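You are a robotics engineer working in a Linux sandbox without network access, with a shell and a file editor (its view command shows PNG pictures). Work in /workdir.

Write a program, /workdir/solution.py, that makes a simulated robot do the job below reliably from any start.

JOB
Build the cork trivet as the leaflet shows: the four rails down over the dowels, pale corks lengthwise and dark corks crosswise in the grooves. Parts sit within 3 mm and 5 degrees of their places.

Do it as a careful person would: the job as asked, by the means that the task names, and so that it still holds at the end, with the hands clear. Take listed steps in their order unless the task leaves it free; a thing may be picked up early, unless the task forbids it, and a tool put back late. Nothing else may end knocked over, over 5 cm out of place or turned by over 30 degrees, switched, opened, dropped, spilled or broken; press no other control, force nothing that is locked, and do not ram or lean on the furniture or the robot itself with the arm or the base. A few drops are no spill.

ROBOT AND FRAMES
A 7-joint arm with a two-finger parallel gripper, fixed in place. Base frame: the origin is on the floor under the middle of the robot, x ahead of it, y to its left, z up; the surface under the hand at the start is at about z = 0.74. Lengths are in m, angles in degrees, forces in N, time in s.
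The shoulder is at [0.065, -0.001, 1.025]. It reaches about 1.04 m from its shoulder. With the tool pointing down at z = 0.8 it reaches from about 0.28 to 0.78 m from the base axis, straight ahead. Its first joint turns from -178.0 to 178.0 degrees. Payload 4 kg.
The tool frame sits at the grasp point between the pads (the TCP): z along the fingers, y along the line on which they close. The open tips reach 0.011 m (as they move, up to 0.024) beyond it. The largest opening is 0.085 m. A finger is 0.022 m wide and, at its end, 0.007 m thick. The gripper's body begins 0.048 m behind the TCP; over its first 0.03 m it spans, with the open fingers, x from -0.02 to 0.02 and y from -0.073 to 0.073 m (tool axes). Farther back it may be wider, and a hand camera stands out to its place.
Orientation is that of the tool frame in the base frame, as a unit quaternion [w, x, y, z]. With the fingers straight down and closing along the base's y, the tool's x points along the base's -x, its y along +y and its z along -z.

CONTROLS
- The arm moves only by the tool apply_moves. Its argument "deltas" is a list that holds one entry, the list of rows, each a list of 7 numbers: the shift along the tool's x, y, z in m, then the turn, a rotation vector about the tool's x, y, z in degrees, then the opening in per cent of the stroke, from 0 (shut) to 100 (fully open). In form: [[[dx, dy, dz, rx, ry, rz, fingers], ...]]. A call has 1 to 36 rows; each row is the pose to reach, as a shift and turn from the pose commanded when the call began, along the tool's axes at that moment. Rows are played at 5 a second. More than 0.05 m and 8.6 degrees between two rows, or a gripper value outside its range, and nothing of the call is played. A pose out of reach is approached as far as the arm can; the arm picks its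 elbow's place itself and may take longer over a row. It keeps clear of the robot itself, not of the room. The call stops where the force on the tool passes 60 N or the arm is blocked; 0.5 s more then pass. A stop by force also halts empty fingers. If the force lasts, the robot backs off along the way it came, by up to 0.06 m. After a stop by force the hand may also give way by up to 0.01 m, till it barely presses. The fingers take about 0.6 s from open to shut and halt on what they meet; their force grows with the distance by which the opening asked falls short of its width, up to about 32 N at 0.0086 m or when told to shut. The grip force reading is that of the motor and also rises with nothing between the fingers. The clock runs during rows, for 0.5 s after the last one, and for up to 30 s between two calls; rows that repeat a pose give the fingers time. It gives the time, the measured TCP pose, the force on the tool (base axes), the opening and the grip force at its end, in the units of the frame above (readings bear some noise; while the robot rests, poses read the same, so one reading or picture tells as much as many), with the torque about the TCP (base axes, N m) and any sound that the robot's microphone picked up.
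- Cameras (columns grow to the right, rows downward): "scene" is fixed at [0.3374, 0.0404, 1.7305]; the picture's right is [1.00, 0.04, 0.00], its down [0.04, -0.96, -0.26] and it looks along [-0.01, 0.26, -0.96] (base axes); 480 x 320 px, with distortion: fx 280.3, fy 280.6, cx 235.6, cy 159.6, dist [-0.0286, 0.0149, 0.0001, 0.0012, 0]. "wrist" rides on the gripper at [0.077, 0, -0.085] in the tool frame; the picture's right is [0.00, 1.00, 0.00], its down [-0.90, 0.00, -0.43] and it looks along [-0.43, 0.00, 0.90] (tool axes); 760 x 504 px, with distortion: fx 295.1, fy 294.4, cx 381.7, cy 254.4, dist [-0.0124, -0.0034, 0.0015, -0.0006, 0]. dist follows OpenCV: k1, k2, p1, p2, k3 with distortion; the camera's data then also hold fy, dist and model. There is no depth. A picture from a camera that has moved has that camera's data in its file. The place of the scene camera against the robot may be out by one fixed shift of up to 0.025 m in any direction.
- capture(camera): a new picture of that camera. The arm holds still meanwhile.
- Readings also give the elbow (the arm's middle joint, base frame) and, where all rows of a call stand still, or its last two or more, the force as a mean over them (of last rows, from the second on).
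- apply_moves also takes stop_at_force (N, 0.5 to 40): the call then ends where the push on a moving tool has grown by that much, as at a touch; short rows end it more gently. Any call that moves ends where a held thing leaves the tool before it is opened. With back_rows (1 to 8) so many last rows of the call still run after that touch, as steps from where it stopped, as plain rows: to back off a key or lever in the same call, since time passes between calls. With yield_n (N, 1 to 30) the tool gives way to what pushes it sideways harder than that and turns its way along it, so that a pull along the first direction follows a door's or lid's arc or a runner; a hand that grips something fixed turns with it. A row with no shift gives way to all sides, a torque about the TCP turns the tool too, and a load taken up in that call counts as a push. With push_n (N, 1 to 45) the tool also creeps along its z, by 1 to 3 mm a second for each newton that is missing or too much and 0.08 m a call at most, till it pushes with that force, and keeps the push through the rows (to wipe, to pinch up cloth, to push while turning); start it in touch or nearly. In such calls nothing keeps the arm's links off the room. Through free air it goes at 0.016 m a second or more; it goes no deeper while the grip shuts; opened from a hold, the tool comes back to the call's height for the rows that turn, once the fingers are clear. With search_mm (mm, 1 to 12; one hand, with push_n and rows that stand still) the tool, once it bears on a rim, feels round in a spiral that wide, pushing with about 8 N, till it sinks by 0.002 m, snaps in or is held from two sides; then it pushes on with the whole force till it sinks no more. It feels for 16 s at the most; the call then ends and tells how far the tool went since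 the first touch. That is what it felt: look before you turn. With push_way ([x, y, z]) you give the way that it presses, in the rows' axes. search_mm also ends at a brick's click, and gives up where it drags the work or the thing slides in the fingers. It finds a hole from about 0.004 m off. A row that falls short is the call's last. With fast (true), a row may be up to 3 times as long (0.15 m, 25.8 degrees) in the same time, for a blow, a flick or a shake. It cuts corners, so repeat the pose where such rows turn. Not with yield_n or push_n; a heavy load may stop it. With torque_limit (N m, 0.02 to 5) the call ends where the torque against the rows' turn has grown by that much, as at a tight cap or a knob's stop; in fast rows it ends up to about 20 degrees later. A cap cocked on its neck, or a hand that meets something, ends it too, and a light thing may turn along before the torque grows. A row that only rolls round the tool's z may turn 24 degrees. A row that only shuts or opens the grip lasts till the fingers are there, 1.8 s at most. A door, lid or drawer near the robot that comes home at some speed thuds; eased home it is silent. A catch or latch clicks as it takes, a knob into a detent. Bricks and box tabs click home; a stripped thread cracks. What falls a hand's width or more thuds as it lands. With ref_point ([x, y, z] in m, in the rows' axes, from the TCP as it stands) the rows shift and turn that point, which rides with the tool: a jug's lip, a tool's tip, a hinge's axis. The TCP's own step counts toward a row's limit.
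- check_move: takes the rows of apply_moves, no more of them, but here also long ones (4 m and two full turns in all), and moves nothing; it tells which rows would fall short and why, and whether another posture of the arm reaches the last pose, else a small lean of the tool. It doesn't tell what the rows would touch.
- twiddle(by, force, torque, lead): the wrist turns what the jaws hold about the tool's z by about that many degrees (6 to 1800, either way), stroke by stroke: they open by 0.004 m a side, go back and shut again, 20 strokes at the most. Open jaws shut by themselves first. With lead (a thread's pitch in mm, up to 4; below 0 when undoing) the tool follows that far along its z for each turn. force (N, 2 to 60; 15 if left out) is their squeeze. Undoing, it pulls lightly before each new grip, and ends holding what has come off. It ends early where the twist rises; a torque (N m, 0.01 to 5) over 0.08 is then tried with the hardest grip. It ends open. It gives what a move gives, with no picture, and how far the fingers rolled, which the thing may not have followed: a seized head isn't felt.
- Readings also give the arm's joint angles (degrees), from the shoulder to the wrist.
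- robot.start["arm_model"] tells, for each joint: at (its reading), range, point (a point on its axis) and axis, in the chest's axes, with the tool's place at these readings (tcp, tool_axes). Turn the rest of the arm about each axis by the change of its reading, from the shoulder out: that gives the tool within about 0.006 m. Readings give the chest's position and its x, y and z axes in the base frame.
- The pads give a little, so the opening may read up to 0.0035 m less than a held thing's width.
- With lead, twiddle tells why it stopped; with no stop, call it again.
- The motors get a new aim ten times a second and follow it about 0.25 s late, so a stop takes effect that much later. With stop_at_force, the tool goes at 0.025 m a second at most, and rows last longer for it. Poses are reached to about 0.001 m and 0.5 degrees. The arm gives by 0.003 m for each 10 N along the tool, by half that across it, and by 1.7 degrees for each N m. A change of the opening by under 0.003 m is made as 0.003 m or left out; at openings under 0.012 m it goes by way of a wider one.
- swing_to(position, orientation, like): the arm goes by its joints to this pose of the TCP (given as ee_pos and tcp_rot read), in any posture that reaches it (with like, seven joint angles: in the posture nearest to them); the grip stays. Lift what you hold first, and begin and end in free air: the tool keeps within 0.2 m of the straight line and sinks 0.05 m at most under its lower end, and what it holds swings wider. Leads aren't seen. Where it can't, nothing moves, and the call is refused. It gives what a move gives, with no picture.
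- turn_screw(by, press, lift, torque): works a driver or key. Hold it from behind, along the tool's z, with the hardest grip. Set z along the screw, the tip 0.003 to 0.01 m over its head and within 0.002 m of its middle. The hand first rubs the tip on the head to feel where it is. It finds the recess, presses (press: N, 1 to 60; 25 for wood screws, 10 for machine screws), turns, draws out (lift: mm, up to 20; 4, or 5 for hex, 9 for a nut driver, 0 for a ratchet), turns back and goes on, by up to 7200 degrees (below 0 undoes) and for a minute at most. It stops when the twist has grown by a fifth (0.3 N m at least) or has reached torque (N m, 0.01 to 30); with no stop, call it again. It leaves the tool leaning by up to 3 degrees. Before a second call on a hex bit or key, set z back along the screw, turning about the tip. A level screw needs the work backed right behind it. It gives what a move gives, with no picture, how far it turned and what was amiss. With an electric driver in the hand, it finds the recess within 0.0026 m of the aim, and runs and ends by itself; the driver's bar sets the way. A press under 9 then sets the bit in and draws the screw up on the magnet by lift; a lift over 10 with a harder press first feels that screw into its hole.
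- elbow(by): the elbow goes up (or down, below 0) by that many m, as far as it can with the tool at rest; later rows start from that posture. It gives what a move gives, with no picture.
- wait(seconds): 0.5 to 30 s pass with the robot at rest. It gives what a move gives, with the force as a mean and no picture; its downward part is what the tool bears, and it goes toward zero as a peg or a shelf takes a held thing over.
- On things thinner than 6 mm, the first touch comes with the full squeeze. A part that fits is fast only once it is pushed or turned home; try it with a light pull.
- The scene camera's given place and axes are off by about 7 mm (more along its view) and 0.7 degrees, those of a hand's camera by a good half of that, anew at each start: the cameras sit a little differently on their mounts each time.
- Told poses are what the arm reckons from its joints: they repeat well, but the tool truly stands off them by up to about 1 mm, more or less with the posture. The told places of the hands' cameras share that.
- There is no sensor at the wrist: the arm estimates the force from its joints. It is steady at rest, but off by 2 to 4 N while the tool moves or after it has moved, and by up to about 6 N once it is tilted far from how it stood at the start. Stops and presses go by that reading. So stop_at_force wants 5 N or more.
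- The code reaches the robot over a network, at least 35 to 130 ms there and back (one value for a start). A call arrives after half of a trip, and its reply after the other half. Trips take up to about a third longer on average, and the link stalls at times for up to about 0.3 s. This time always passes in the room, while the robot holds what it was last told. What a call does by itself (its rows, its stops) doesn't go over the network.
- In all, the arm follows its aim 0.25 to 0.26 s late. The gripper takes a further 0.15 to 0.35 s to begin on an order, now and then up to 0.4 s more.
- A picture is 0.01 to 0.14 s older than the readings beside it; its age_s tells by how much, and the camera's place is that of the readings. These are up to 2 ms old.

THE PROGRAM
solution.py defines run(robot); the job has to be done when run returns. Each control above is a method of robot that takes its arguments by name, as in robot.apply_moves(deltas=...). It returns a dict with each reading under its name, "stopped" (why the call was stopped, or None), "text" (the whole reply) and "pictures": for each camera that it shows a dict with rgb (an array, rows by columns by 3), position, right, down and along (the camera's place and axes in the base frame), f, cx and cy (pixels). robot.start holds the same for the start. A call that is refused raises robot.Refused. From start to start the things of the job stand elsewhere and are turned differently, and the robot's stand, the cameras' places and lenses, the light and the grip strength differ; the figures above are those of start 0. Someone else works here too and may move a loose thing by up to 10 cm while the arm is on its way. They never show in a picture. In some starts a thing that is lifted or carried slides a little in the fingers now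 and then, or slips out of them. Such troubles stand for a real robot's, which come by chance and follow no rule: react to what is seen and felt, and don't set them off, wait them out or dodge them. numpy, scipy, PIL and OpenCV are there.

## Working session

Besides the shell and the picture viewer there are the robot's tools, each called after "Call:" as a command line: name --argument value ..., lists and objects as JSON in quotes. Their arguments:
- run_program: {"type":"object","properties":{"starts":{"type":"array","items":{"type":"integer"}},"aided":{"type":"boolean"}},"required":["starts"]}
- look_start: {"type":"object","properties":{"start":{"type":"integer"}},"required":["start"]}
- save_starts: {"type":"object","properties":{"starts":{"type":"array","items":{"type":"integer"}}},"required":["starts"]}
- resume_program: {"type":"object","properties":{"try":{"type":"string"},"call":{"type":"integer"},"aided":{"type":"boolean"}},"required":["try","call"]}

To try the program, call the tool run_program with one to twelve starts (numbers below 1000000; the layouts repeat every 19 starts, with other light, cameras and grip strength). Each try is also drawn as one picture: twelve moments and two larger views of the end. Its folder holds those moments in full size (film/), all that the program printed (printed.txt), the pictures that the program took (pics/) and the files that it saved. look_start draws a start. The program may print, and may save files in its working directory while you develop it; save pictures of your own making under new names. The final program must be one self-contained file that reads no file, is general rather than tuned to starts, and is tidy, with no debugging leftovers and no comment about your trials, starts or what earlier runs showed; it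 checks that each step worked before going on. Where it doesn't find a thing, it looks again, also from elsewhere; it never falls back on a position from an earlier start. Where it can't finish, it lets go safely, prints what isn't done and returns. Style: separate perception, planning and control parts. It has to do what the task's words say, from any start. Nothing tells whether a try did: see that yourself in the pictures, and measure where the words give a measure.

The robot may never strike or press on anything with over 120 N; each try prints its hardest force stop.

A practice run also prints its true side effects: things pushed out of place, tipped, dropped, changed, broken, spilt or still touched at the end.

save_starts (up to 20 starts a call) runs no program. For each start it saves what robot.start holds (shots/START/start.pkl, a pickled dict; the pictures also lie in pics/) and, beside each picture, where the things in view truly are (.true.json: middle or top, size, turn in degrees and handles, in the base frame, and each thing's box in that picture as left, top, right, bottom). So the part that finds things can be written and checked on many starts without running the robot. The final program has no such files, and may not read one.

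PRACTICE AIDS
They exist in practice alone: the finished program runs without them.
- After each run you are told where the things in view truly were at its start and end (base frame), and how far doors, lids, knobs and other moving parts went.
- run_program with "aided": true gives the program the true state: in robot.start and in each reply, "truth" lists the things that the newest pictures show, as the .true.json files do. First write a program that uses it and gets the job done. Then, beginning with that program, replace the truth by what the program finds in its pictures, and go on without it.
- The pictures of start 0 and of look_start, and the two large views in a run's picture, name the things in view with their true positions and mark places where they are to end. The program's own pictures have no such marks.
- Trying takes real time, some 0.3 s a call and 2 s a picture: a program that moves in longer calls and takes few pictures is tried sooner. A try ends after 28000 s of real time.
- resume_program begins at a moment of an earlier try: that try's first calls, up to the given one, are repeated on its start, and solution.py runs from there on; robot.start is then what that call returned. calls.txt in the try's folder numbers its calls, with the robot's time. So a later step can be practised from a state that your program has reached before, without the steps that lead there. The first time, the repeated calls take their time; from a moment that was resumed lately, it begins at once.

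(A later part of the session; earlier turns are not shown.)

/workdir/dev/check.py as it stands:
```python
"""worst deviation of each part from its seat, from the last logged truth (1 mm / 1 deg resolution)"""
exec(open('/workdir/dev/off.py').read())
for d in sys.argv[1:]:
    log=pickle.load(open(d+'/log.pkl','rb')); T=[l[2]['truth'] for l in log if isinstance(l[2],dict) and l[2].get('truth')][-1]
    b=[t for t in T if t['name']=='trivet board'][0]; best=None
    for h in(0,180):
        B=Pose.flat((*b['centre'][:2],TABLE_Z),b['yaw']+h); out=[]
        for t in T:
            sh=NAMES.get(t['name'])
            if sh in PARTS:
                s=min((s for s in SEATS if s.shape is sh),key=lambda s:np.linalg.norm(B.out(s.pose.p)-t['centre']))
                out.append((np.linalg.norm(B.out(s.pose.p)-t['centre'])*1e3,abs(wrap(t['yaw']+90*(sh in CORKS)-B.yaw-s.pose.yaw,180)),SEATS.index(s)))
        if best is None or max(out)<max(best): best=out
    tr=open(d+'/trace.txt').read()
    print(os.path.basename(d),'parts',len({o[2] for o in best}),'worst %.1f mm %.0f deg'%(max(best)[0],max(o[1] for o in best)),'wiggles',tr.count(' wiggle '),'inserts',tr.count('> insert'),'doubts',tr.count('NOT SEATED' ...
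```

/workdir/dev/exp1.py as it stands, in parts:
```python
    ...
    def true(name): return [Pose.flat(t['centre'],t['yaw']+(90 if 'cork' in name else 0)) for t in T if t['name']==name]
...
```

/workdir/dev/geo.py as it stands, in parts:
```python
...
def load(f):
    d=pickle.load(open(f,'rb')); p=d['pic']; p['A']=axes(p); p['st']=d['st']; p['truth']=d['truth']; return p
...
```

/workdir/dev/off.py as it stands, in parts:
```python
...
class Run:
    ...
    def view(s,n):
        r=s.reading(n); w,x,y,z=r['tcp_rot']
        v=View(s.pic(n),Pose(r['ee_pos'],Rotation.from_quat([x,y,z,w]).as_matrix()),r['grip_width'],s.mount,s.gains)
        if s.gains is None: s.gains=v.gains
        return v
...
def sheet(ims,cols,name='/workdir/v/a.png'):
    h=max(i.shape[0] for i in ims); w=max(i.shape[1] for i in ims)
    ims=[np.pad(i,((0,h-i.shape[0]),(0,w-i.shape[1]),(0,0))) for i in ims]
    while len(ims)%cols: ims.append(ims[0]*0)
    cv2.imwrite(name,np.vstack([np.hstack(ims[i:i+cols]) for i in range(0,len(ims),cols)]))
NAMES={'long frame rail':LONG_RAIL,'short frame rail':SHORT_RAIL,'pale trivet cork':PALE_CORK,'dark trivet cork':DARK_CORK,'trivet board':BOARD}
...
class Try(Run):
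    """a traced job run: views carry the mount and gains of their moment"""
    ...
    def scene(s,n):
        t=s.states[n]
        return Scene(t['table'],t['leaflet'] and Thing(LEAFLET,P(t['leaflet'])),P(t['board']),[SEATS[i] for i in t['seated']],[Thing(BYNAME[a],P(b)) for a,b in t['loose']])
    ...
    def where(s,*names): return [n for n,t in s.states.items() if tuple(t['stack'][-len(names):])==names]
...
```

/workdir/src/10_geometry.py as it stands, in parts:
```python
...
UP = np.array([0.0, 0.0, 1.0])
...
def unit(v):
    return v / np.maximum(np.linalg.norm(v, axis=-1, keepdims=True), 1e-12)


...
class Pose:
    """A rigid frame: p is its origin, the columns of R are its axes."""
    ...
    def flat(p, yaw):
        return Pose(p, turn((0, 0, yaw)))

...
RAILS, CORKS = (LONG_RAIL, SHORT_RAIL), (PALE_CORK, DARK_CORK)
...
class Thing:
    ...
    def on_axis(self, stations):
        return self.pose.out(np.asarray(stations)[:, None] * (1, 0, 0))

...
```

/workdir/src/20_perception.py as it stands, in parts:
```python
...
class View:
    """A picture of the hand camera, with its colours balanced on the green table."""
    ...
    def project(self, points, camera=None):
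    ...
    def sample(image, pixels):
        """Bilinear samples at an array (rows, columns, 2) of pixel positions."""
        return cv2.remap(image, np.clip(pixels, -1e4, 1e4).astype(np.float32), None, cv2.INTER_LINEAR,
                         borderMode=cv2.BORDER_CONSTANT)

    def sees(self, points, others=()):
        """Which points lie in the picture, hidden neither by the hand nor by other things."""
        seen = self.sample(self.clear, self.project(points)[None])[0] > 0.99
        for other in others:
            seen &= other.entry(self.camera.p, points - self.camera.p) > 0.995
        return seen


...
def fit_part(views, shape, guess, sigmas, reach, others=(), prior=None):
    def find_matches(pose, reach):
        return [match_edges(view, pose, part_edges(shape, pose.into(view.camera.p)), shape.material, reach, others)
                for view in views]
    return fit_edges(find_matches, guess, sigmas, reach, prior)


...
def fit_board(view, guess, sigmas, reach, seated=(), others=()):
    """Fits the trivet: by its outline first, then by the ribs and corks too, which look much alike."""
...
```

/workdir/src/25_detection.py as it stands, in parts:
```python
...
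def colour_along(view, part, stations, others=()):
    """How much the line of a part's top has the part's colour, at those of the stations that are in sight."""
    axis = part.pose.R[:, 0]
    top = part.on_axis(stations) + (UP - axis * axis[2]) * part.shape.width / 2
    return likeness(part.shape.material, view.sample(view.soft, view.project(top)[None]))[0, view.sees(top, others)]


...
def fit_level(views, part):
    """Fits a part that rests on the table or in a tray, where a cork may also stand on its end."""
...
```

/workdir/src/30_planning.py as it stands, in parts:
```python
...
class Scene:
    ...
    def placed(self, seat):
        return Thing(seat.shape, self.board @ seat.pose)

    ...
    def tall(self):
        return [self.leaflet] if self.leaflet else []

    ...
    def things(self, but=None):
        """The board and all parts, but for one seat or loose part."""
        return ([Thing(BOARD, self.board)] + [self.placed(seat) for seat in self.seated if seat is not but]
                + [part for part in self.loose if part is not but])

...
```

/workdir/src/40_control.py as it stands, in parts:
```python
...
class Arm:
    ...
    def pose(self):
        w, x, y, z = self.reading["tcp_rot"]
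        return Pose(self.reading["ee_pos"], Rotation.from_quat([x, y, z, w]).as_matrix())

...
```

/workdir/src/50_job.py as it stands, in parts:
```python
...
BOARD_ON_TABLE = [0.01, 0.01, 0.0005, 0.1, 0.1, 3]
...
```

```bash
cd /workdir && python dev/check.py runs/026_start36; grep -nE "!!|NOT SEATED|find_strays|choose_part|fit_level|fit_propped" runs/026_start36/trace.txt | cut -c1-190 | head -80
```

```text
026_start36 parts 15 worst 1.2 mm 0 deg wiggles 1 inserts 16 doubts 2 side 7
47:  20    NOT SEATED long rail [0.5472, 0.2503, 0.756] 46 up[0.0, 0.0, 1.0]
52:  22    NOT SEATED long rail [0.5473, 0.2505, 0.756] 46 up[0.0, 0.0, 1.0]
54:  23    !! inspect a long rail is not seen in its place
55:  23   !! take_stock a long rail is not seen in its place
102:  42    find_strays long rail | long rail [0.5485, 0.2496, 0.7536] 46 up[-0.01, 0.17, -0.99] (10.20s)
105:  43   choose_part long rail [0.5485, 0.2496, 0.7536] 46 up[-0.01, 0.17, -0.99] (0.88s)
111:  45    fit_level 0.94/0.60 long rail [0.5458, 0.2484, 0.7493] 46 up[0.0, -0.0, -1.0] (0.08s)
115:  47    fit_level 0.74/0.77 long rail [0.5475, 0.2503, 0.754] 46 up[0.0, -0.0, -1.0] (0.15s)
116:  47    fit_propped 0.84/0.82 long rail [0.5472, 0.2503, 0.7544] 46 up[0.0, -0.05, -1.0] (1.84s)
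133:  55   choose_part long rail [0.36, 0.4409, 0.748] 76 up[0.0, 0.0, 1.0] (0.02s)
139:  57    fit_level 0.99/1.00 long rail [0.3609, 0.4399, 0.7471] 76 up[0.0, -0.0, -1.0] (0.08s)
143:  59    fit_level 0.85/1.00 long rail [0.3609, 0.4399, 0.7467] 76 up[0.0, -0.0, -1.0] (0.14s)
144:  59    fit_propped 0.85/1.00 long rail [0.3607, 0.4399, 0.7467] 76 up[0.0, -0.04, -1.0] (1.72s)
153:  63    !! pick the long rail slipped out of the fingers
154:  63   !! fetch the long rail slipped out of the fingers
201:  80   choose_part long rail [0.3535, 0.4416, 0.7477] 84 up[-0.0, 0.0, -1.0] (0.02s)
207:  82    fit_level 0.99/0.64 long rail [0.3538, 0.4417, 0.7482] 84 up[0.0, -0.0, -1.0] (0.09s)
211:  84    fit_level 0.83/0.97 long rail [0.3538, 0.4418, 0.7471] 84 up[0.0, -0.0, -1.0] (0.16s)
212:  84    fit_propped 0.84/1.00 long rail [0.3534, 0.4418, 0.747] 84 up[0.0, -0.05, -1.0] (1.99s)
229:  92   choose_part long rail [0.3065, 0.4155, 0.748] 54 up[0.0, 0.0, 1.0] (0.02s)
235:  94    fit_level 0.98/0.96 long rail [0.3069, 0.4159, 0.7467] 54 up[0.0, -1.0, 0.0] (0.09s)
239:  96    fit_level 0.89/0.78 long rail [0.3071, 0.416, 0.747] 54 up[0.0, -1.0, -0.0] (0.18s)
240:  96    fit_propped 0.90/0.93 long rail [0.3071, 0.4158, 0.7468] 54 up[0.01, -1.0, -0.03] (2.11s)
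257: 104   choose_part long rail [0.3065, 0.4154, 0.748] 54 up[0.0, 0.0, 1.0] (0.02s)
263: 106    fit_level 0.98/1.00 long rail [0.3064, 0.4156, 0.7468] 54 up[0.0, 0.0, 1.0] (0.09s)
303: 123   choose_part short rail [0.3359, 0.2642, 0.748] 133 up[-0.0, -0.0, 1.0] (0.02s)
310: 126    fit_level 0.98/0.89 short rail [0.3355, 0.2646, 0.7471] 133 up[0.0, 0.0, 1.0] (0.09s)
368: 151   choose_part short rail [0.5555, 0.1627, 0.7478] 53 up[-0.0, -0.0, 1.0] (0.02s)
374: 153    fit_level 1.00/0.93 short rail [0.5561, 0.1623, 0.747] 52 up[0.0, 0.0, 1.0] (0.09s)
414: 170   choose_part pale cork [0.219, 0.5072, 0.7576] 158 up[-0.0, -0.0, 1.0] (0.02s)
420: 172    fit_level 1.00/0.92 pale cork [0.2194, 0.5088, 0.757] 158 up[-0.0, -0.0, 1.0] (0.02s)
452: 186   choose_part pale cork [0.2395, 0.5603, 0.757] 161 up[-0.0, -0.0, 1.0] (0.02s)
458: 188    fit_level 1.00/0.96 pale cork [0.2404, 0.5619, 0.7576] 162 up[0.0, -0.0, 1.0] (0.02s)
459: 188    !! sight_part the pale cork is not where it was seen
460: 188   !! fetch the pale cork is not where it was seen
505: 209    find_strays pale cork (0.02s)
508: 210   choose_part pale cork [0.1979, 0.4549, 0.7577] 155 up[-0.0, 0.0, 1.0] (0.02s)
514: 212    fit_level 1.00/0.92 pale cork [0.1985, 0.456, 0.7577] 155 up[0.0, -0.0, 1.0] (0.02s)
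545: 226   choose_part pale cork [0.1192, 0.4861, 0.7561] 155 up[0.0, -0.0, 1.0] (0.03s)
551: 228    fit_level 1.00/0.96 pale cork [0.1201, 0.4869, 0.7572] 155 up[-0.0, 0.0, 1.0] (0.02s)
582: 242   choose_part pale cork [0.161, 0.5915, 0.7567] 162 up[-0.0, -0.0, 1.0] (0.02s)
588: 244    fit_level 1.00/0.88 pale cork [0.1616, 0.5932, 0.7576] 161 up[0.0, 0.0, 1.0] (0.02s)
619: 258   choose_part pale cork [0.1399, 0.5391, 0.7553] 159 up[0.0, 0.0, 1.0] (0.02s)
625: 260    fit_level 1.00/0.92 pale cork [0.1407, 0.5401, 0.7575] 158 up[0.0, 0.0, 1.0] (0.02s)
656: 274   choose_part None (0.00s)
657: 274   !! fetch no pale cork is in sight
697: 294    find_strays pale cork (0.02s)
700: 295   choose_part None (0.00s)
701: 295   !! fetch no pale cork is in sight
739: 312   choose_part pale cork [0.2391, 0.5601, 0.7573] 162 up[-0.0, -0.0, 1.0] (0.03s)
745: 314    fit_level 1.00/1.00 pale cork [0.2409, 0.5617, 0.7568] 161 up[-0.0, -0.0, 1.0] (0.02s)
776: 328   choose_part dark cork [0.5947, 0.0754, 0.7528] 29 up[0.0, 0.0, 1.0] (0.02s)
782: 330    fit_level 1.00/1.00 dark cork [0.5948, 0.075, 0.7539] 29 up[0.0, -0.0, 1.0] (0.02s)
813: 344   choose_part dark cork [0.6674, 0.1209, 0.7521] 29 up[-0.0, -0.0, 1.0] (0.02s)
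819: 346    fit_level 1.00/1.00 dark cork [0.667, 0.12, 0.7544] 29 up[-0.0, 0.0, 1.0] (0.02s)
850: 360   choose_part dark cork [0.6254, 0.027, 0.752] 32 up[0.0, -0.0, 1.0] (0.02s)
856: 362    fit_level 1.00/1.00 dark cork [0.6251, 0.027, 0.7538] 32 up[-0.0, 0.0, 1.0] (0.02s)
887: 376   choose_part dark cork [0.698, 0.0726, 0.7519] 32 up[-0.0, 0.0, 1.0] (0.02s)
893: 378    fit_level 1.00/1.00 dark cork [0.6972, 0.0718, 0.7542] 32 up[-0.0, 0.0, 1.0] (0.02s)
924: 392   choose_part dark cork [0.6557, -0.0214, 0.7525] 35 up[0.0, -0.0, 1.0] (0.02s)
930: 394    fit_level 1.00/1.00 dark cork [0.6553, -0.0209, 0.7538] 35 up[-0.0, 0.0, 1.0] (0.02s)
962: 409   choose_part dark cork [0.7283, 0.0239, 0.7519] 35 up[-0.0, 0.0, 1.0] (0.02s)
968: 411    fit_level 1.00/1.00 dark cork [0.7277, 0.0237, 0.7544] 35 up[-0.0, 0.0, 1.0] (0.02s)
```

View /workdir/runs/026_start36/film.png

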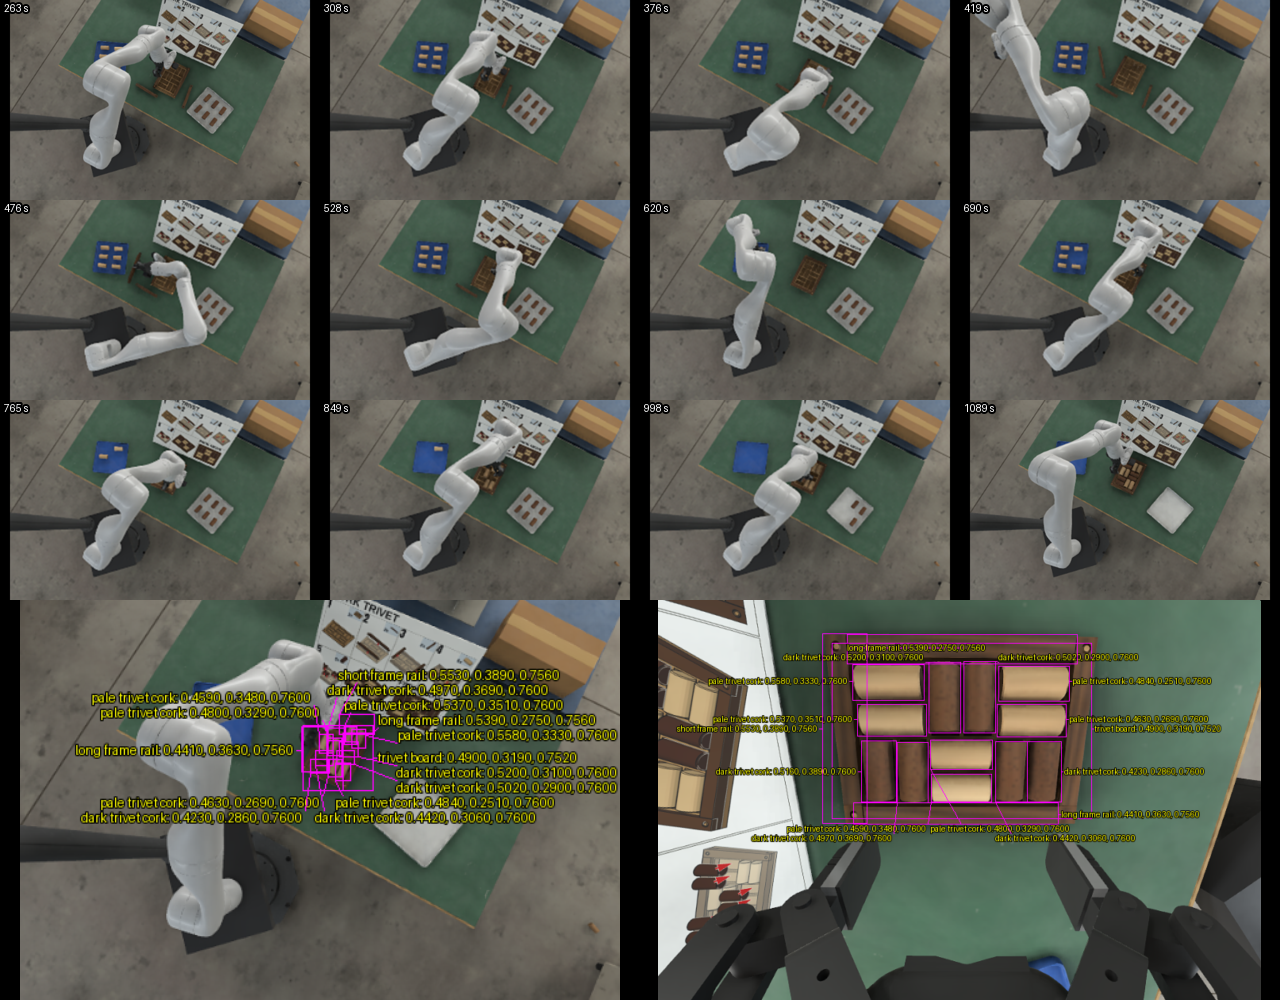

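```bash
cd /workdir && cat > dev/t20.py <<'E'
exec(open('/workdir/dev/off.py').read())
R=Try('026_start36')
ims=[]
for n in (172,188,314):
    v=R.view(n); sc=R.scene(n); part=min(sc.loose,key=lambda p:np.linalg.norm((p.pose.p-v.tool.p)[:2]))
    f=fit_level([v],part); p=Thing(part.shape,f.pose)
    st=np.linspace(-0.38,0.38,15)*p.shape.length
    top=p.on_axis(st)+UP*.012; rgb=v.sample(v.soft,v.project(top)[None])[0]; raw=v.sample(np.float32(v.picture['rgb']),v.project(top)[None])[0]
    print(n,v.gains,colour_along(v,p,st).round(2),rgb.mean(0),raw.mean(0))
    L=np.log(rgb+4).mean(0); print('  red %.3f yellow %.3f'%(L[0]-L[1],L[1]-L[2]))
    ims.append(np.ascontiguousarray(v.picture['rgb'][:,:,::-1]))
sheet(ims,2)
last=None
for i,l in enumerate(R.log):
    for t in (l[2].get('truth',[]) if isinstance(l[2],dict) else []):
        if t['name']=='trivet board':
            k=(t['centre'],t['yaw'])
            if k!=last: print(i,k); last=k
E
python dev/t20.py
```

```text
172 [0.976 0.966 0.937] [1. 1. 1. 1. 1. 1. 1. 1. 1. 1. 1. 1. 1. 1. 1.] [214.494 182.988 135.875] [220.546 189.913 145.566]
  red 0.156 yellow 0.290
188 [0.976 0.966 0.937] [0.56 0.54 0.58 0.62 0.61 0.59 0.59 0.57 0.54 0.6  0.66 0.66 0.71 0.77 0.85] [247.352 226.509 175.883] [254.001 234.943 187.942]
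  red 0.087 yellow 0.248
314 [0.976 0.966 0.937] [0.77 0.79 0.81 0.78 0.78 0.75 0.78 0.71 0.73 0.73 0.7  0.76 0.78 0.78 0.83] [223.709 202.263 156.912] [230.416 210.782 168.421]
  red 0.099 yellow 0.248
0 ([0.499, 0.296, 0.752], 46.0)
50 ([0.5, 0.295, 0.752], 46.0)
51 ([0.501, 0.295, 0.78], 46.0)
52 ([0.49, 0.319, 0.752], 48.0)
137 ([0.49, 0.32, 0.752], 48.0)
139 ([0.49, 0.319, 0.752], 48.0)
```

View /workdir/v/a.png

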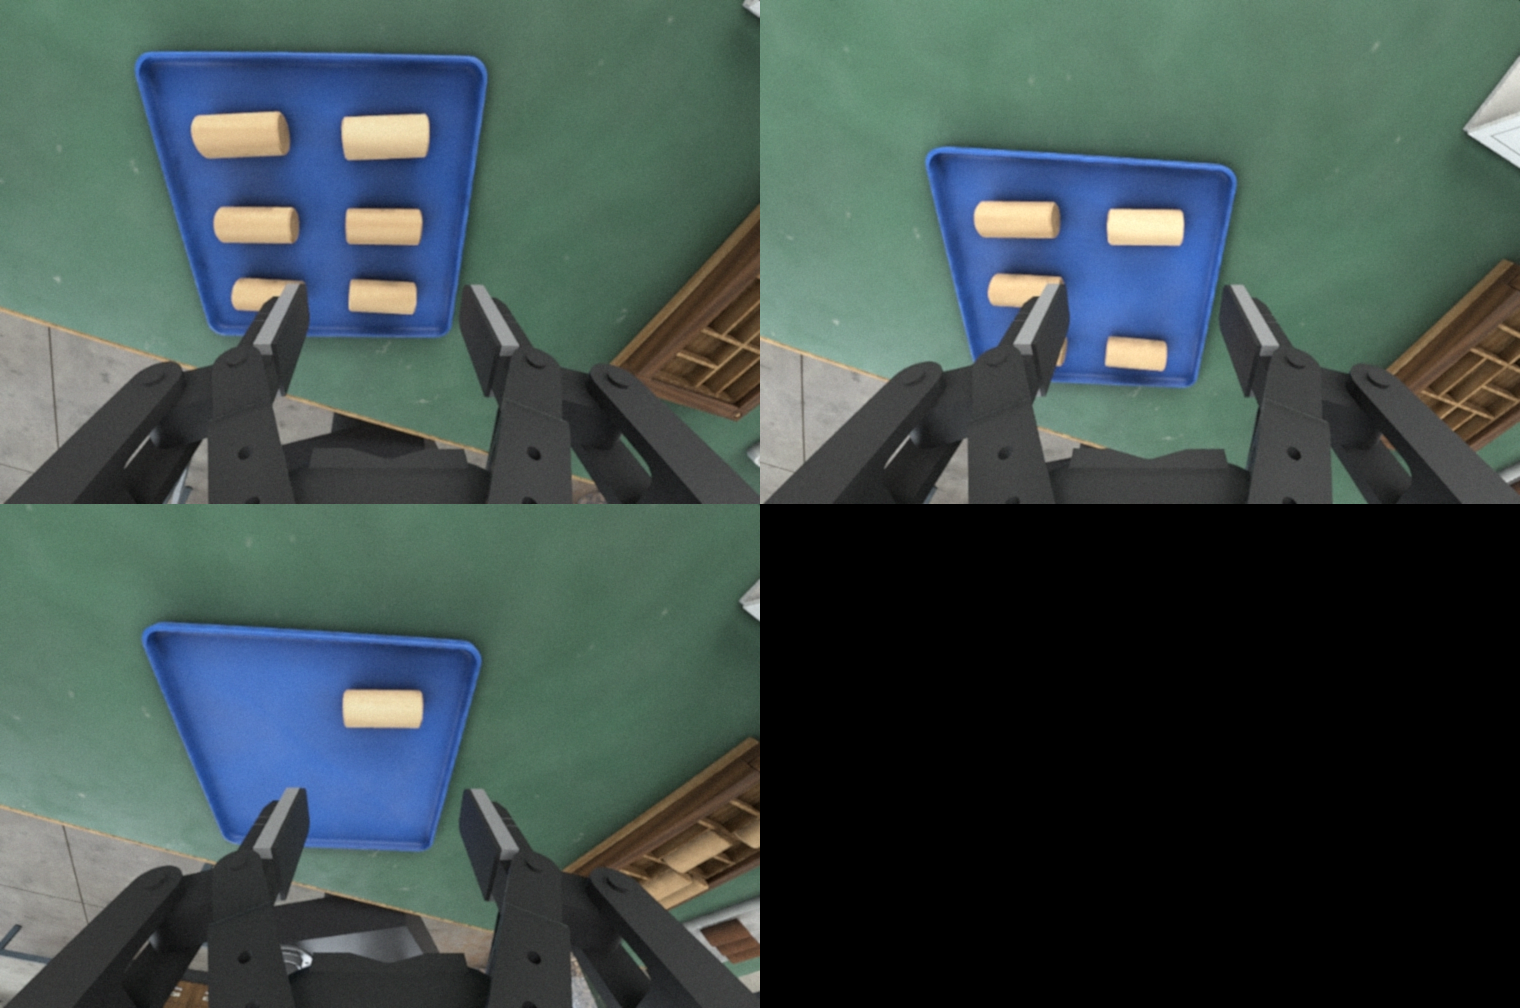

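Call:
save_starts --starts '[100,101,102,103,104,105,106,107,108,109,110,111,112,113,114,115,116,117,118,119]'

```text
shots/100: start.pkl, pics/000_scene.true.json, pics/000_wrist.true.json
shots/101: start.pkl, pics/000_scene.true.json, pics/000_wrist.true.json
shots/102: start.pkl, pics/000_scene.true.json, pics/000_wrist.true.json
shots/103: start.pkl, pics/000_scene.true.json, pics/000_wrist.true.json
shots/104: start.pkl, pics/000_scene.true.json, pics/000_wrist.true.json
shots/105: start.pkl, pics/000_scene.true.json, pics/000_wrist.true.json
shots/106: start.pkl, pics/000_scene.true.json, pics/000_wrist.true.json
shots/107: start.pkl, pics/000_scene.true.json, pics/000_wrist.true.json
shots/108: start.pkl, pics/000_scene.true.json, pics/000_wrist.true.json
shots/109: start.pkl, pics/000_scene.true.json, pics/000_wrist.true.json
shots/110: start.pkl, pics/000_scene.true.json, pics/000_wrist.true.json
shots/111: start.pkl, pics/000_scene.true.json, pics/000_wrist.true.json
shots/112: start.pkl, pics/000_scene.true.json, pics/000_wrist.true.json
shots/113: start.pkl, pics/000_scene.true.json, pics/000_wrist.true.json
shots/114: start.pkl, pics/000_scene.true.json, pics/000_wrist.true.json
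shots/115: start.pkl, pics/000_scene.true.json, pics/000_wrist.true.json
shots/116: start.pkl, pics/000_scene.true.json, pics/000_wrist.true.json
shots/117: start.pkl, pics/000_scene.true.json, pics/000_wrist.true.json
shots/118: start.pkl, pics/000_scene.true.json, pics/000_wrist.true.json
shots/119: start.pkl, pics/000_scene.true.json, pics/000_wrist.true.json
```

Call:
save_starts --starts '[120,121,122,123,124,125,126,127,128,129,130,131,132,133,134,135,136,137,138,139]'

```text
shots/120: start.pkl, pics/000_scene.true.json, pics/000_wrist.true.json
shots/121: start.pkl, pics/000_scene.true.json, pics/000_wrist.true.json
shots/122: start.pkl, pics/000_scene.true.json, pics/000_wrist.true.json
shots/123: start.pkl, pics/000_scene.true.json, pics/000_wrist.true.json
shots/124: start.pkl, pics/000_scene.true.json, pics/000_wrist.true.json
shots/125: start.pkl, pics/000_scene.true.json, pics/000_wrist.true.json
shots/126: start.pkl, pics/000_scene.true.json, pics/000_wrist.true.json
shots/127: start.pkl, pics/000_scene.true.json, pics/000_wrist.true.json
shots/128: start.pkl, pics/000_scene.true.json, pics/000_wrist.true.json
shots/129: start.pkl, pics/000_scene.true.json, pics/000_wrist.true.json
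shots/130: start.pkl, pics/000_scene.true.json, pics/000_wrist.true.json
shots/131: start.pkl, pics/000_scene.true.json, pics/000_wrist.true.json
shots/132: start.pkl, pics/000_scene.true.json, pics/000_wrist.true.json
shots/133: start.pkl, pics/000_scene.true.json, pics/000_wrist.true.json
shots/134: start.pkl, pics/000_scene.true.json, pics/000_wrist.true.json
shots/135: start.pkl, pics/000_scene.true.json, pics/000_wrist.true.json
shots/136: start.pkl, pics/000_scene.true.json, pics/000_wrist.true.json
shots/137: start.pkl, pics/000_scene.true.json, pics/000_wrist.true.json
shots/138: start.pkl, pics/000_scene.true.json, pics/000_wrist.true.json
shots/139: start.pkl, pics/000_scene.true.json, pics/000_wrist.true.json
```

Call:
save_starts --starts '[140,141,142,143,144,145,146,147,148,149,150,151,152,153,154,155,156,157,158,159]'

```text
shots/140: start.pkl, pics/000_scene.true.json, pics/000_wrist.true.json
shots/141: start.pkl, pics/000_scene.true.json, pics/000_wrist.true.json
shots/142: start.pkl, pics/000_scene.true.json, pics/000_wrist.true.json
shots/143: start.pkl, pics/000_scene.true.json, pics/000_wrist.true.json
shots/144: start.pkl, pics/000_scene.true.json, pics/000_wrist.true.json
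shots/145: start.pkl, pics/000_scene.true.json, pics/000_wrist.true.json
shots/146: start.pkl, pics/000_scene.true.json, pics/000_wrist.true.json
shots/147: start.pkl, pics/000_scene.true.json, pics/000_wrist.true.json
shots/148: start.pkl, pics/000_scene.true.json, pics/000_wrist.true.json
shots/149: start.pkl, pics/000_scene.true.json, pics/000_wrist.true.json
shots/150: start.pkl, pics/000_scene.true.json, pics/000_wrist.true.json
shots/151: start.pkl, pics/000_scene.true.json, pics/000_wrist.true.json
shots/152: start.pkl, pics/000_scene.true.json, pics/000_wrist.true.json
shots/153: start.pkl, pics/000_scene.true.json, pics/000_wrist.true.json
shots/154: start.pkl, pics/000_scene.true.json, pics/000_wrist.true.json
shots/155: start.pkl, pics/000_scene.true.json, pics/000_wrist.true.json
shots/156: start.pkl, pics/000_scene.true.json, pics/000_wrist.true.json
shots/157: start.pkl, pics/000_scene.true.json, pics/000_wrist.true.json
shots/158: start.pkl, pics/000_scene.true.json, pics/000_wrist.true.json
shots/159: start.pkl, pics/000_scene.true.json, pics/000_wrist.true.json
```

```bash
cd /workdir && ls shots/100 shots/100/pics && python -c "
import json;d=json.load(open('shots/100/pics/000_wrist.true.json'));print(json.dumps(d)[:900])"
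```

```text
shots/100:
pics
start.pkl

shots/100/pics:
000_scene.json
000_scene.png
000_scene.true.json
000_wrist.json
000_wrist.png
000_wrist.true.json
{"time_s": 0.0, "things": [{"name": "trivet board", "centre": [0.427, 0.325, 0.752], "size": [0.203, 0.147, 0.024], "yaw": 43.0, "tilt": 0, "foot_top_z": [0.74, 0.764], "box": [261, 329, 379, 437]}, {"name": "pale trivet cork", "centre": [0.068, 0.53, 0.756], "size": [0.024, 0.024, 0.049], "yaw": 54.0, "tilt": 90, "foot_top_z": [0.742, 0.77], "box": [426, 161, 466, 205]}, {"name": "pale trivet cork", "centre": [0.099, 0.578, 0.756], "size": [0.024, 0.024, 0.049], "yaw": 57.0, "tilt": 90, "foot_top_z": [0.742, 0.77], "box": [462, 187, 502, 230]}, {"name": "pale trivet cork", "centre": [0.13, 0.626, 0.756], "size": [0.024, 0.024, 0.049], "yaw": 60.0, "tilt": 90, "foot_top_z": [0.742, 0.77], "box": [496, 211, 535, 252]}, {"name": "pale trivet cork", "centre": [0.14, 0.484, 0.756], "size": [0.024, 0.024, 0.049], "yaw": 54.0, "tilt": 90, "foot_top_z": [0.742, 0.77], "box": [388, 218, 424, 258
```

```bash
cd /workdir && cat > dev/t23.py <<'E'
exec(open('/workdir/dev/off.py').read())
rows=[];ims=[]
for s in list(range(19))+list(range(100,160)):
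    st=pickle.load(open('shots/%d/start.pkl'%s,'rb')); w,x,y,z=st['tcp_rot']
    v=View(st['pictures']['wrist'],Pose(st['ee_pos'],Rotation.from_quat([x,y,z,w]).as_matrix()),st['grip_width'],Pose())
    raw=np.float32(v.picture['rgb'])
    for t in json.load(open('shots/%d/pics/000_wrist.true.json'%s))['things']:
        if t['name'] not in NAMES or t['name']=='trivet board': continue
        sh=NAMES[t['name']]; p=Thing(sh,Pose.flat(t['centre'],t['yaw']+(90 if sh in CORKS else 0)))
        if not v.sees(p.skin).all(): continue
        f=fit_part([v],sh,p.pose,[.01,.01,.005,1e-3,.3,2],0.012); 
        if f.lengthwise<.5: print('nofit',s,t['name'],f.lengthwise); continue
        p.pose=f.pose; stn=np.linspace(-.38,.38,15)*sh.length
        px=v.project(p.on_axis(stn)+UP*sh.width/2)[None]
        rgb=v.sample(v.soft,px)[0]; L=np.log(rgb+4).mean(0)
        rows.append((s,sh.material,L[0]-L[1],L[1]-L[2],L[0]-2*L[1]+L[2],rgb[:,1].mean(),v.sample(raw,px)[0].mean(0).max(),colour_along(v,p,stn).mean(),*v.gains))
    if s>=100: ims.append(cv2.putText(cv2.resize(np.ascontiguousarray(v.picture['rgb'][:,:,::-1]),None,fx=.26,fy=.26,interpolation=cv2.INTER_AREA),str(s),(2,12),0,.4,(0,255,255)))
sheet(ims,8)
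for m in('pale','dark','rail'):
    A=np.array([r[2:] for r in rows if r[1]==m])
    if not len(A): continue
    print(m,len(A),'red yellow hue light rawmax like gains')
    for q in(0,1,5,50,95,99,100): print(q,np.percentile(A,q,axis=0))
for r in rows:
    if r[7]<.85: print(r[:2],np.round(r[2:],2))
E
python dev/t23.py
```

```text
nofit 3 short frame rail 0.4444444444444444
nofit 9 long frame rail 0.020202020202020204
nofit 10 pale trivet cork 0.020833333333333332
nofit 10 pale trivet cork 0.0
nofit 10 pale trivet cork 0.0
nofit 10 dark trivet cork 0.125
nofit 12 pale trivet cork 0.4791666666666667
nofit 13 short frame rail 0.09722222222222222
nofit 17 pale trivet cork 0.4583333333333333
nofit 102 pale trivet cork 0.041666666666666664
nofit 102 short frame rail 0.08333333333333333
nofit 117 short frame rail 0.49295774647887325
nofit 121 long frame rail 0.4489795918367347
nofit 140 short frame rail 0.09722222222222222
nofit 142 dark trivet cork 0.020833333333333332
nofit 142 dark trivet cork 0.0
nofit 155 short frame rail 0.4861111111111111
pale 254 red yellow hue light rawmax like gains
0 [ -0.455  -0.519  -0.209  71.47  124.315   0.      0.75    0.766   0.732]
1 [  0.005   0.031  -0.203 130.699 148.157   0.564   0.75    0.766   0.732]
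5 [  0.096   0.203  -0.179 146.489 167.981   0.781   0.78    0.788   0.761]
50 [  0.161   0.302  -0.137 166.311 203.2     1.      0.975   0.971   0.97 ]
95 [  0.184   0.322  -0.08  189.518 236.382   1.      1.142   1.14    1.17 ]
99 [  0.19    0.329  -0.02  195.3   250.436   1.      1.307   1.304   1.313]
100 [  0.193   0.335   0.064 196.759 254.448   1.      1.331   1.331   1.34 ]
dark 209 red yellow hue light rawmax like gains
0 [ 0.254  0.218 -0.052 67.254 73.551  0.982  0.908  0.879  0.87 ]
1 [ 0.265  0.232 -0.035 70.102 77.613  1.     0.908  0.883  0.871]
5 [ 0.276  0.249 -0.022 72.075 85.074  1.     0.913  0.939  0.942]
50 [  0.313   0.296   0.015  80.406 104.308   1.      1.067   1.07    1.059]
95 [  0.333   0.333   0.043  88.325 126.148   1.      1.268   1.307   1.34 ]
99 [  0.341   0.342   0.054  92.013 132.179   1.      1.367   1.331   1.348]
100 [  0.347   0.343   0.063  96.134 134.663   1.      1.37    1.331   1.349]
rail 106 red yellow hue light rawmax like gains
0 [ 0.17   0.143 -0.089 52.441 58.223  0.58   0.75   0.766  0.758]
1 [ 0.184  0.155 -0.083 56.961 58.628  0.67   0.768  0.789  0.762]
5 [ 0.207  0.225 -0.05  59.724 70.7    0.972  0.807  0.815  0.816]
50 [ 0.276  0.3   -0.018 67.361 88.226  1.     1.021  1.009  1.01 ]
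95 [  0.304   0.321   0.011  81.093 107.651   1.      1.197   1.205   1.246]
99 [  0.309   0.325   0.031  95.01  118.924   1.      1.329   1.33    1.341]
100 [  0.317   0.337   0.031  99.385 123.056   1.      1.37    1.331   1.349]
(0, 'pale') [  0.1    0.27  -0.17 179.58 224.32   0.83   0.89   0.92   0.94]
(0, 'rail') [ 0.26  0.34 -0.08 66.02 98.11  0.74  0.89  0.92  0.94]
(2, 'pale') [  0.12   0.2   -0.08 153.02 196.89   0.8    0.91   0.88   0.87]
(10, 'pale') [ -0.02   0.03  -0.05 130.54 151.55   0.6    0.95   0.98   0.97]
(10, 'pale') [  0.09   0.21  -0.12 154.9  186.6    0.81   0.95   0.98   0.97]
(10, 'pale') [  0.04   0.14  -0.1  159.59 185.28   0.78   0.95   0.98   0.97]
(12, 'pale') [ -0.45  -0.52   0.06  71.47 124.31   0.     0.93   0.96   0.99]
(14, 'pale') [  0.06   0.15  -0.08 167.75 181.77   0.8    1.03   1.     0.98]
(17, 'pale') [  0.1    0.28  -0.17 188.06 249.21   0.82   0.84   0.89   0.89]
(103, 'rail') [  0.22   0.31  -0.09  71.59 118.96   0.58   0.77   0.8    0.76]
(105, 'pale') [  0.07   0.12  -0.06 150.26 187.49   0.72   0.91   0.94   0.95]
(113, 'rail') [ 0.22  0.28 -0.07 52.44 82.83  0.85  0.78  0.82  0.82]
(122, 'pale') [  0.1    0.3   -0.2  163.26 233.92   0.8    0.78   0.79   0.77]
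(122, 'pale') [  0.08   0.27  -0.19 162.88 231.25   0.52   0.78   0.79   0.77]
(122, 'rail') [  0.23   0.31  -0.08  71.93 118.23   0.67   0.78   0.79   0.77]
(135, 'pale') [  0.14   0.2   -0.07 188.76 215.52   0.78   1.08   1.06   1.06]
(136, 'pale') [  0.11   0.17  -0.06 143.62 160.88   0.74   1.04   0.96   0.93]
(145, 'pale') [  0.1    0.15  -0.05 165.32 182.24   0.77   1.06   1.09   1.14]
(157, 'pale') [  0.09   0.28  -0.19 173.68 254.45   0.63   0.75   0.77   0.76]
(158, 'pale') [ -0.01   0.01  -0.02 127.92 138.76   0.55   1.03   1.05   1.07]
(158, 'pale') [  0.02   0.03  -0.01 130.84 144.35   0.57   1.03   1.05   1.07]
(158, 'pale') [  0.05   0.07  -0.02 134.52 151.7    0.64   1.03   1.05   1.07]
(158, 'pale') [  0.08   0.12  -0.04 151.52 168.03   0.73   1.03   1.05   1.07]
(158, 'pale') [  0.09   0.15  -0.06 146.41 165.85   0.73   1.03   1.05   1.07]
```

View /workdir/v/a.png

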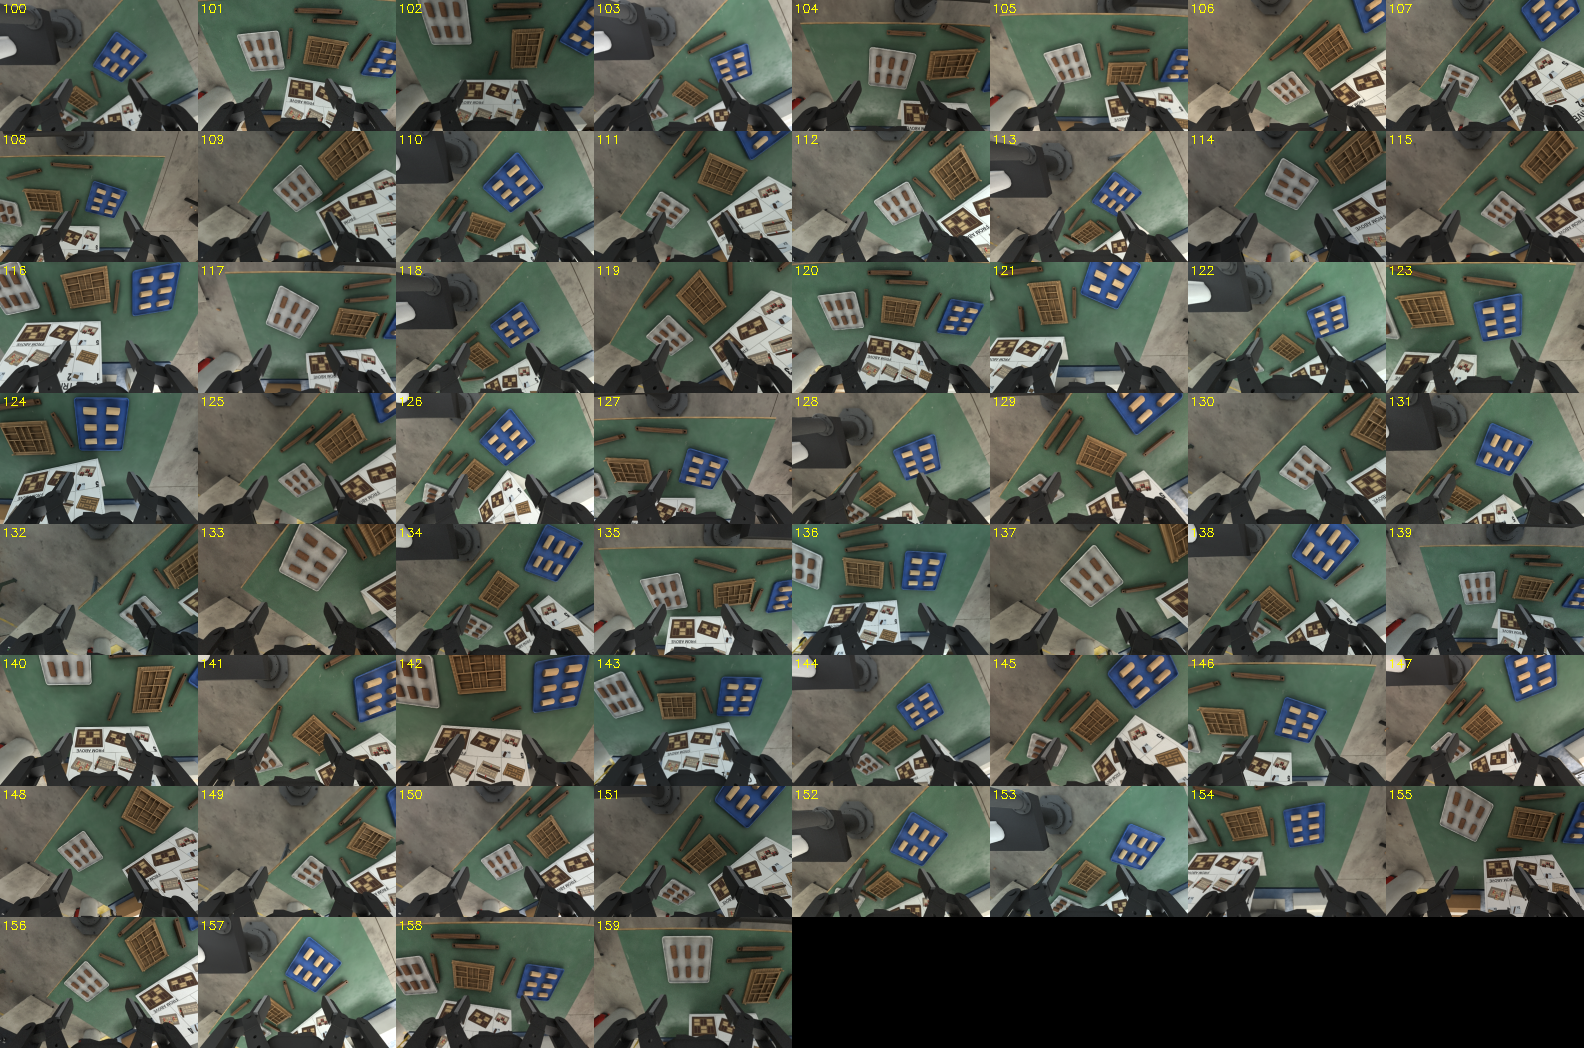

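```bash
cd /workdir && cat > dev/t24.py <<'E'
exec(open('/workdir/dev/off.py').read())
rows=[]
for d in sorted(glob.glob('/workdir/runs/02[0-46]*')):
    R=Try(d); name=os.path.basename(d)
    for kind in('sight_part','view_board','sweep'):
      for n in R.where(kind)[:60]:
        if n not in R.files or R.states[n]['board'] is None: continue
        v=R.view(n); sc=R.scene(n); raw=np.float32(v.picture['rgb'])
        if kind=='sight_part': parts=[(min(sc.loose,key=lambda p:np.linalg.norm((p.pose.p-v.tool.p)[:2])),[])]
        elif kind=='view_board':
            if fit_board(v,sc.board,BOARD_ON_TABLE,0.001,sc.seated).support<.6: continue
            parts=[(sc.placed(s),sc.things(but=s)) for s in sc.seated]
        else: parts=[(p,sc.tall()) for p in sc.loose if unit(v.camera.p-p.pose.p)[2]>.85]
        for p,others in parts:
            stn=np.linspace(-.38,.38,15)*p.shape.length; top=p.on_axis(stn)+UP*p.shape.width/2
            if not v.sees(top,others).all(): continue
            if kind!='view_board':
                f=fit_part([v],p.shape,p.pose,[.003,.003,.002,1e-3,.3,2],0.003)
                if f.support<.6: continue
                p=Thing(p.shape,f.pose); top=p.on_axis(stn)+UP*p.shape.width/2
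            px=v.project(top)[None]; rgb=v.sample(v.soft,px)[0]; L=np.log(rgb+4).mean(0)
            rows.append((name,n,kind,p.shape.material,L[0]-L[1],L[1]-L[2],L[0]-2*L[1]+L[2],rgb[:,1].mean(),*v.sample(raw,px)[0].mean(0),raw.mean(),colour_along(v,p,stn).mean(),rgb))
pickle.dump(rows,open('/workdir/v/colours.pkl','wb'))
for m in('pale','dark','rail'):
  for kind in('sight_part','view_board','sweep'):
    A=np.array([r[4:13] for r in rows if r[3]==m and r[2]==kind])
    print(m,kind,len(A),'red yellow hue light rawRGB mean like')
    for q in(0,2,50,98,100): print('  ',q,np.percentile(A,q,axis=0))
for nm in sorted({r[0] for r in rows}):
    A=np.array([r[4:13] for r in rows if r[0]==nm and r[3]=='pale' and r[2]=='sight_part'])
    if len(A): print(nm,'mean',A[:,7].mean().round(),'max rgb',A[:,4:7].max(0).round(),'min red',A[:,0].min().round(3))
E
python dev/t24.py
```

```text
pale sight_part 106 red yellow hue light rawRGB mean like
   0 [  0.087   0.248  -0.174 128.003 127.886 106.084  74.415  62.196   0.629]
   2 [  0.122   0.262  -0.163 140.776 142.152 119.099  84.432  62.674   0.834]
   50 [  0.162   0.304  -0.142 174.237 193.303 162.599 117.218  78.747   1.   ]
   98 [  0.183   0.329  -0.119 207.996 245.243 214.478 166.211 104.531   1.   ]
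   100 [  0.191   0.341  -0.118 226.502 254.    234.927 187.934 110.513   1.   ]
pale view_board 925 red yellow hue light rawRGB mean like
   0 [  0.126   0.269  -0.179 110.396 118.786  97.61   67.645  47.726   0.817]
   2 [  0.133   0.275  -0.176 126.013 125.549 102.569  71.792  51.758   0.995]
   50 [  0.168   0.326  -0.153 150.028 167.595 140.347  99.033  73.878   1.   ]
   98 [  0.197   0.341  -0.131 181.265 208.815 179.953 137.826  97.549   1.   ]
   100 [  0.205   0.351  -0.125 209.751 231.707 204.243 157.98  101.911   1.   ]
pale sweep 522 red yellow hue light rawRGB mean like
   0 [  0.1     0.251  -0.161 148.548 142.939 118.399  85.34   66.359   0.78 ]
   2 [  0.126   0.263  -0.159 154.752 155.077 129.563  93.135  70.361   0.999]
   50 [  0.158   0.3    -0.139 174.152 205.02  173.486 128.436  89.378   1.   ]
   98 [  0.181   0.318  -0.118 201.834 239.227 211.675 164.805 113.317   1.   ]
   100 [  0.185   0.327  -0.112 211.645 248.144 219.683 173.904 117.28    1.   ]
dark sight_part 103 red yellow hue light rawRGB mean like
   0 [ 0.283  0.275 -0.039 63.931 70.849 49.833 35.518 62.615  0.99 ]
   2 [ 0.29   0.277 -0.031 65.412 76.455 54.857 37.834 66.68   0.996]
   50 [  0.316   0.307   0.009  80.854 105.678  74.647  52.853  88.463   1.   ]
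   98 [  0.337   0.344   0.035  96.692 134.649  98.     71.826 114.527   1.   ]
   100 [  0.338   0.362   0.037  97.981 139.935 102.597  76.041 116.989   1.   ]
dark view_board 357 red yellow hue light rawRGB mean like
   0 [ 0.282  0.276 -0.041 55.17  62.922 44.122 30.947 47.726  0.958]
   2 [ 0.29   0.281 -0.038 59.453 69.844 49.055 34.508 48.319  0.99 ]
   50 [ 0.315  0.309  0.01  71.295 92.442 65.722 46.662 74.495  1.   ]
   98 [  0.343   0.35    0.033  84.965 119.214  88.233  64.757  98.485   1.   ]
   100 [  0.348   0.368   0.039  91.239 131.69   97.09   68.665 101.911   1.   ]
dark sweep 554 red yellow hue light rawRGB mean like
   0 [ 0.283  0.25  -0.039 63.459 76.532 54.203 38.695 68.106  0.995]
   2 [ 0.288  0.273 -0.035 68.209 85.02  60.449 43.215 73.529  1.   ]
   50 [  0.314   0.304   0.01   80.61  107.604  76.456  54.47   89.299   1.   ]
   98 [  0.336   0.339   0.041  95.375 139.204 103.273  76.879 112.944   1.   ]
   100 [  0.346   0.345   0.049  99.742 142.737 107.193  79.802 116.714   1.   ]
rail sight_part 125 red yellow hue light rawRGB mean like
   0 [ 0.225  0.214 -0.052 49.2   51.636 38.519 27.943 52.574  0.915]
   2 [ 0.228  0.22  -0.046 50.6   57.56  42.605 30.705 57.808  0.968]
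   50 [ 0.274  0.292 -0.017 66.752 85.155 62.99  46.005 73.86   1.   ]
   98 [  0.305   0.34    0.011  82.43  107.653  82.823  62.43   97.35    1.   ]
   100 [  0.314   0.366   0.012  84.077 113.723  86.818  66.725 100.403   1.   ]
rail view_board 957 red yellow hue light rawRGB mean like
   0 [ 0.225  0.215 -0.065 48.195 50.012 37.016 26.41  47.726  0.694]
   2 [ 0.233  0.231 -0.047 52.981 60.415 44.289 31.803 52.055  0.971]
   50 [ 0.268  0.287 -0.018 64.28  79.752 59.775 43.676 72.548  1.   ]
   98 [  0.291   0.318   0.01   77.593 106.757  82.564  63.981  97.498   1.   ]
   100 [  0.297   0.335   0.024  82.843 117.335  90.234  68.275 103.71    1.   ]
rail sweep 131 red yellow hue light rawRGB mean like
   0 [ 0.212  0.228 -0.053 50.388 50.654 37.211 25.65  66.359  0.924]
   2 [ 0.214  0.229 -0.051 54.168 66.152 48.072 33.145 72.218  0.956]
   50 [ 0.274  0.3   -0.024 68.146 87.52  65.562 48.818 90.081  1.   ]
   98 [  0.297   0.327   0.012  83.812 114.422  92.213  75.178 110.916   1.   ]
   100 [  0.301   0.345   0.015  89.856 120.786  98.151  79.983 114.237   1.   ]
020_start11 mean 80.0 max rgb [211. 179. 131.] min red 0.141
020_start18 mean 73.0 max rgb [192. 160. 117.] min red 0.142
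020_start7 mean 74.0 max rgb [199. 172. 131.] min red 0.142
021_start27 mean 80.0 max rgb [197. 171. 126.] min red 0.14
021_start29 mean 68.0 max rgb [191. 156. 109.] min red 0.141
021_start31 mean 85.0 max rgb [240. 204. 149.] min red 0.13
021_start33 mean 97.0 max rgb [250. 218. 167.] min red 0.122
021_start34 mean 79.0 max rgb [203. 180. 138.] min red 0.14
021_start9 mean 67.0 max rgb [173. 150. 113.] min red 0.144
023_start23 mean 77.0 max rgb [199. 171. 131.] min red 0.128
023_start24 mean 76.0 max rgb [201. 175. 134.] min red 0.144
024_start26 mean 80.0 max rgb [238. 199. 146.] min red 0.133
024_start32 mean 74.0 max rgb [198. 164. 118.] min red 0.139
024_start35 mean 91.0 max rgb [230. 205. 159.] min red 0.127
026_start36 mean 98.0 max rgb [254. 235. 188.] min red 0.087
```

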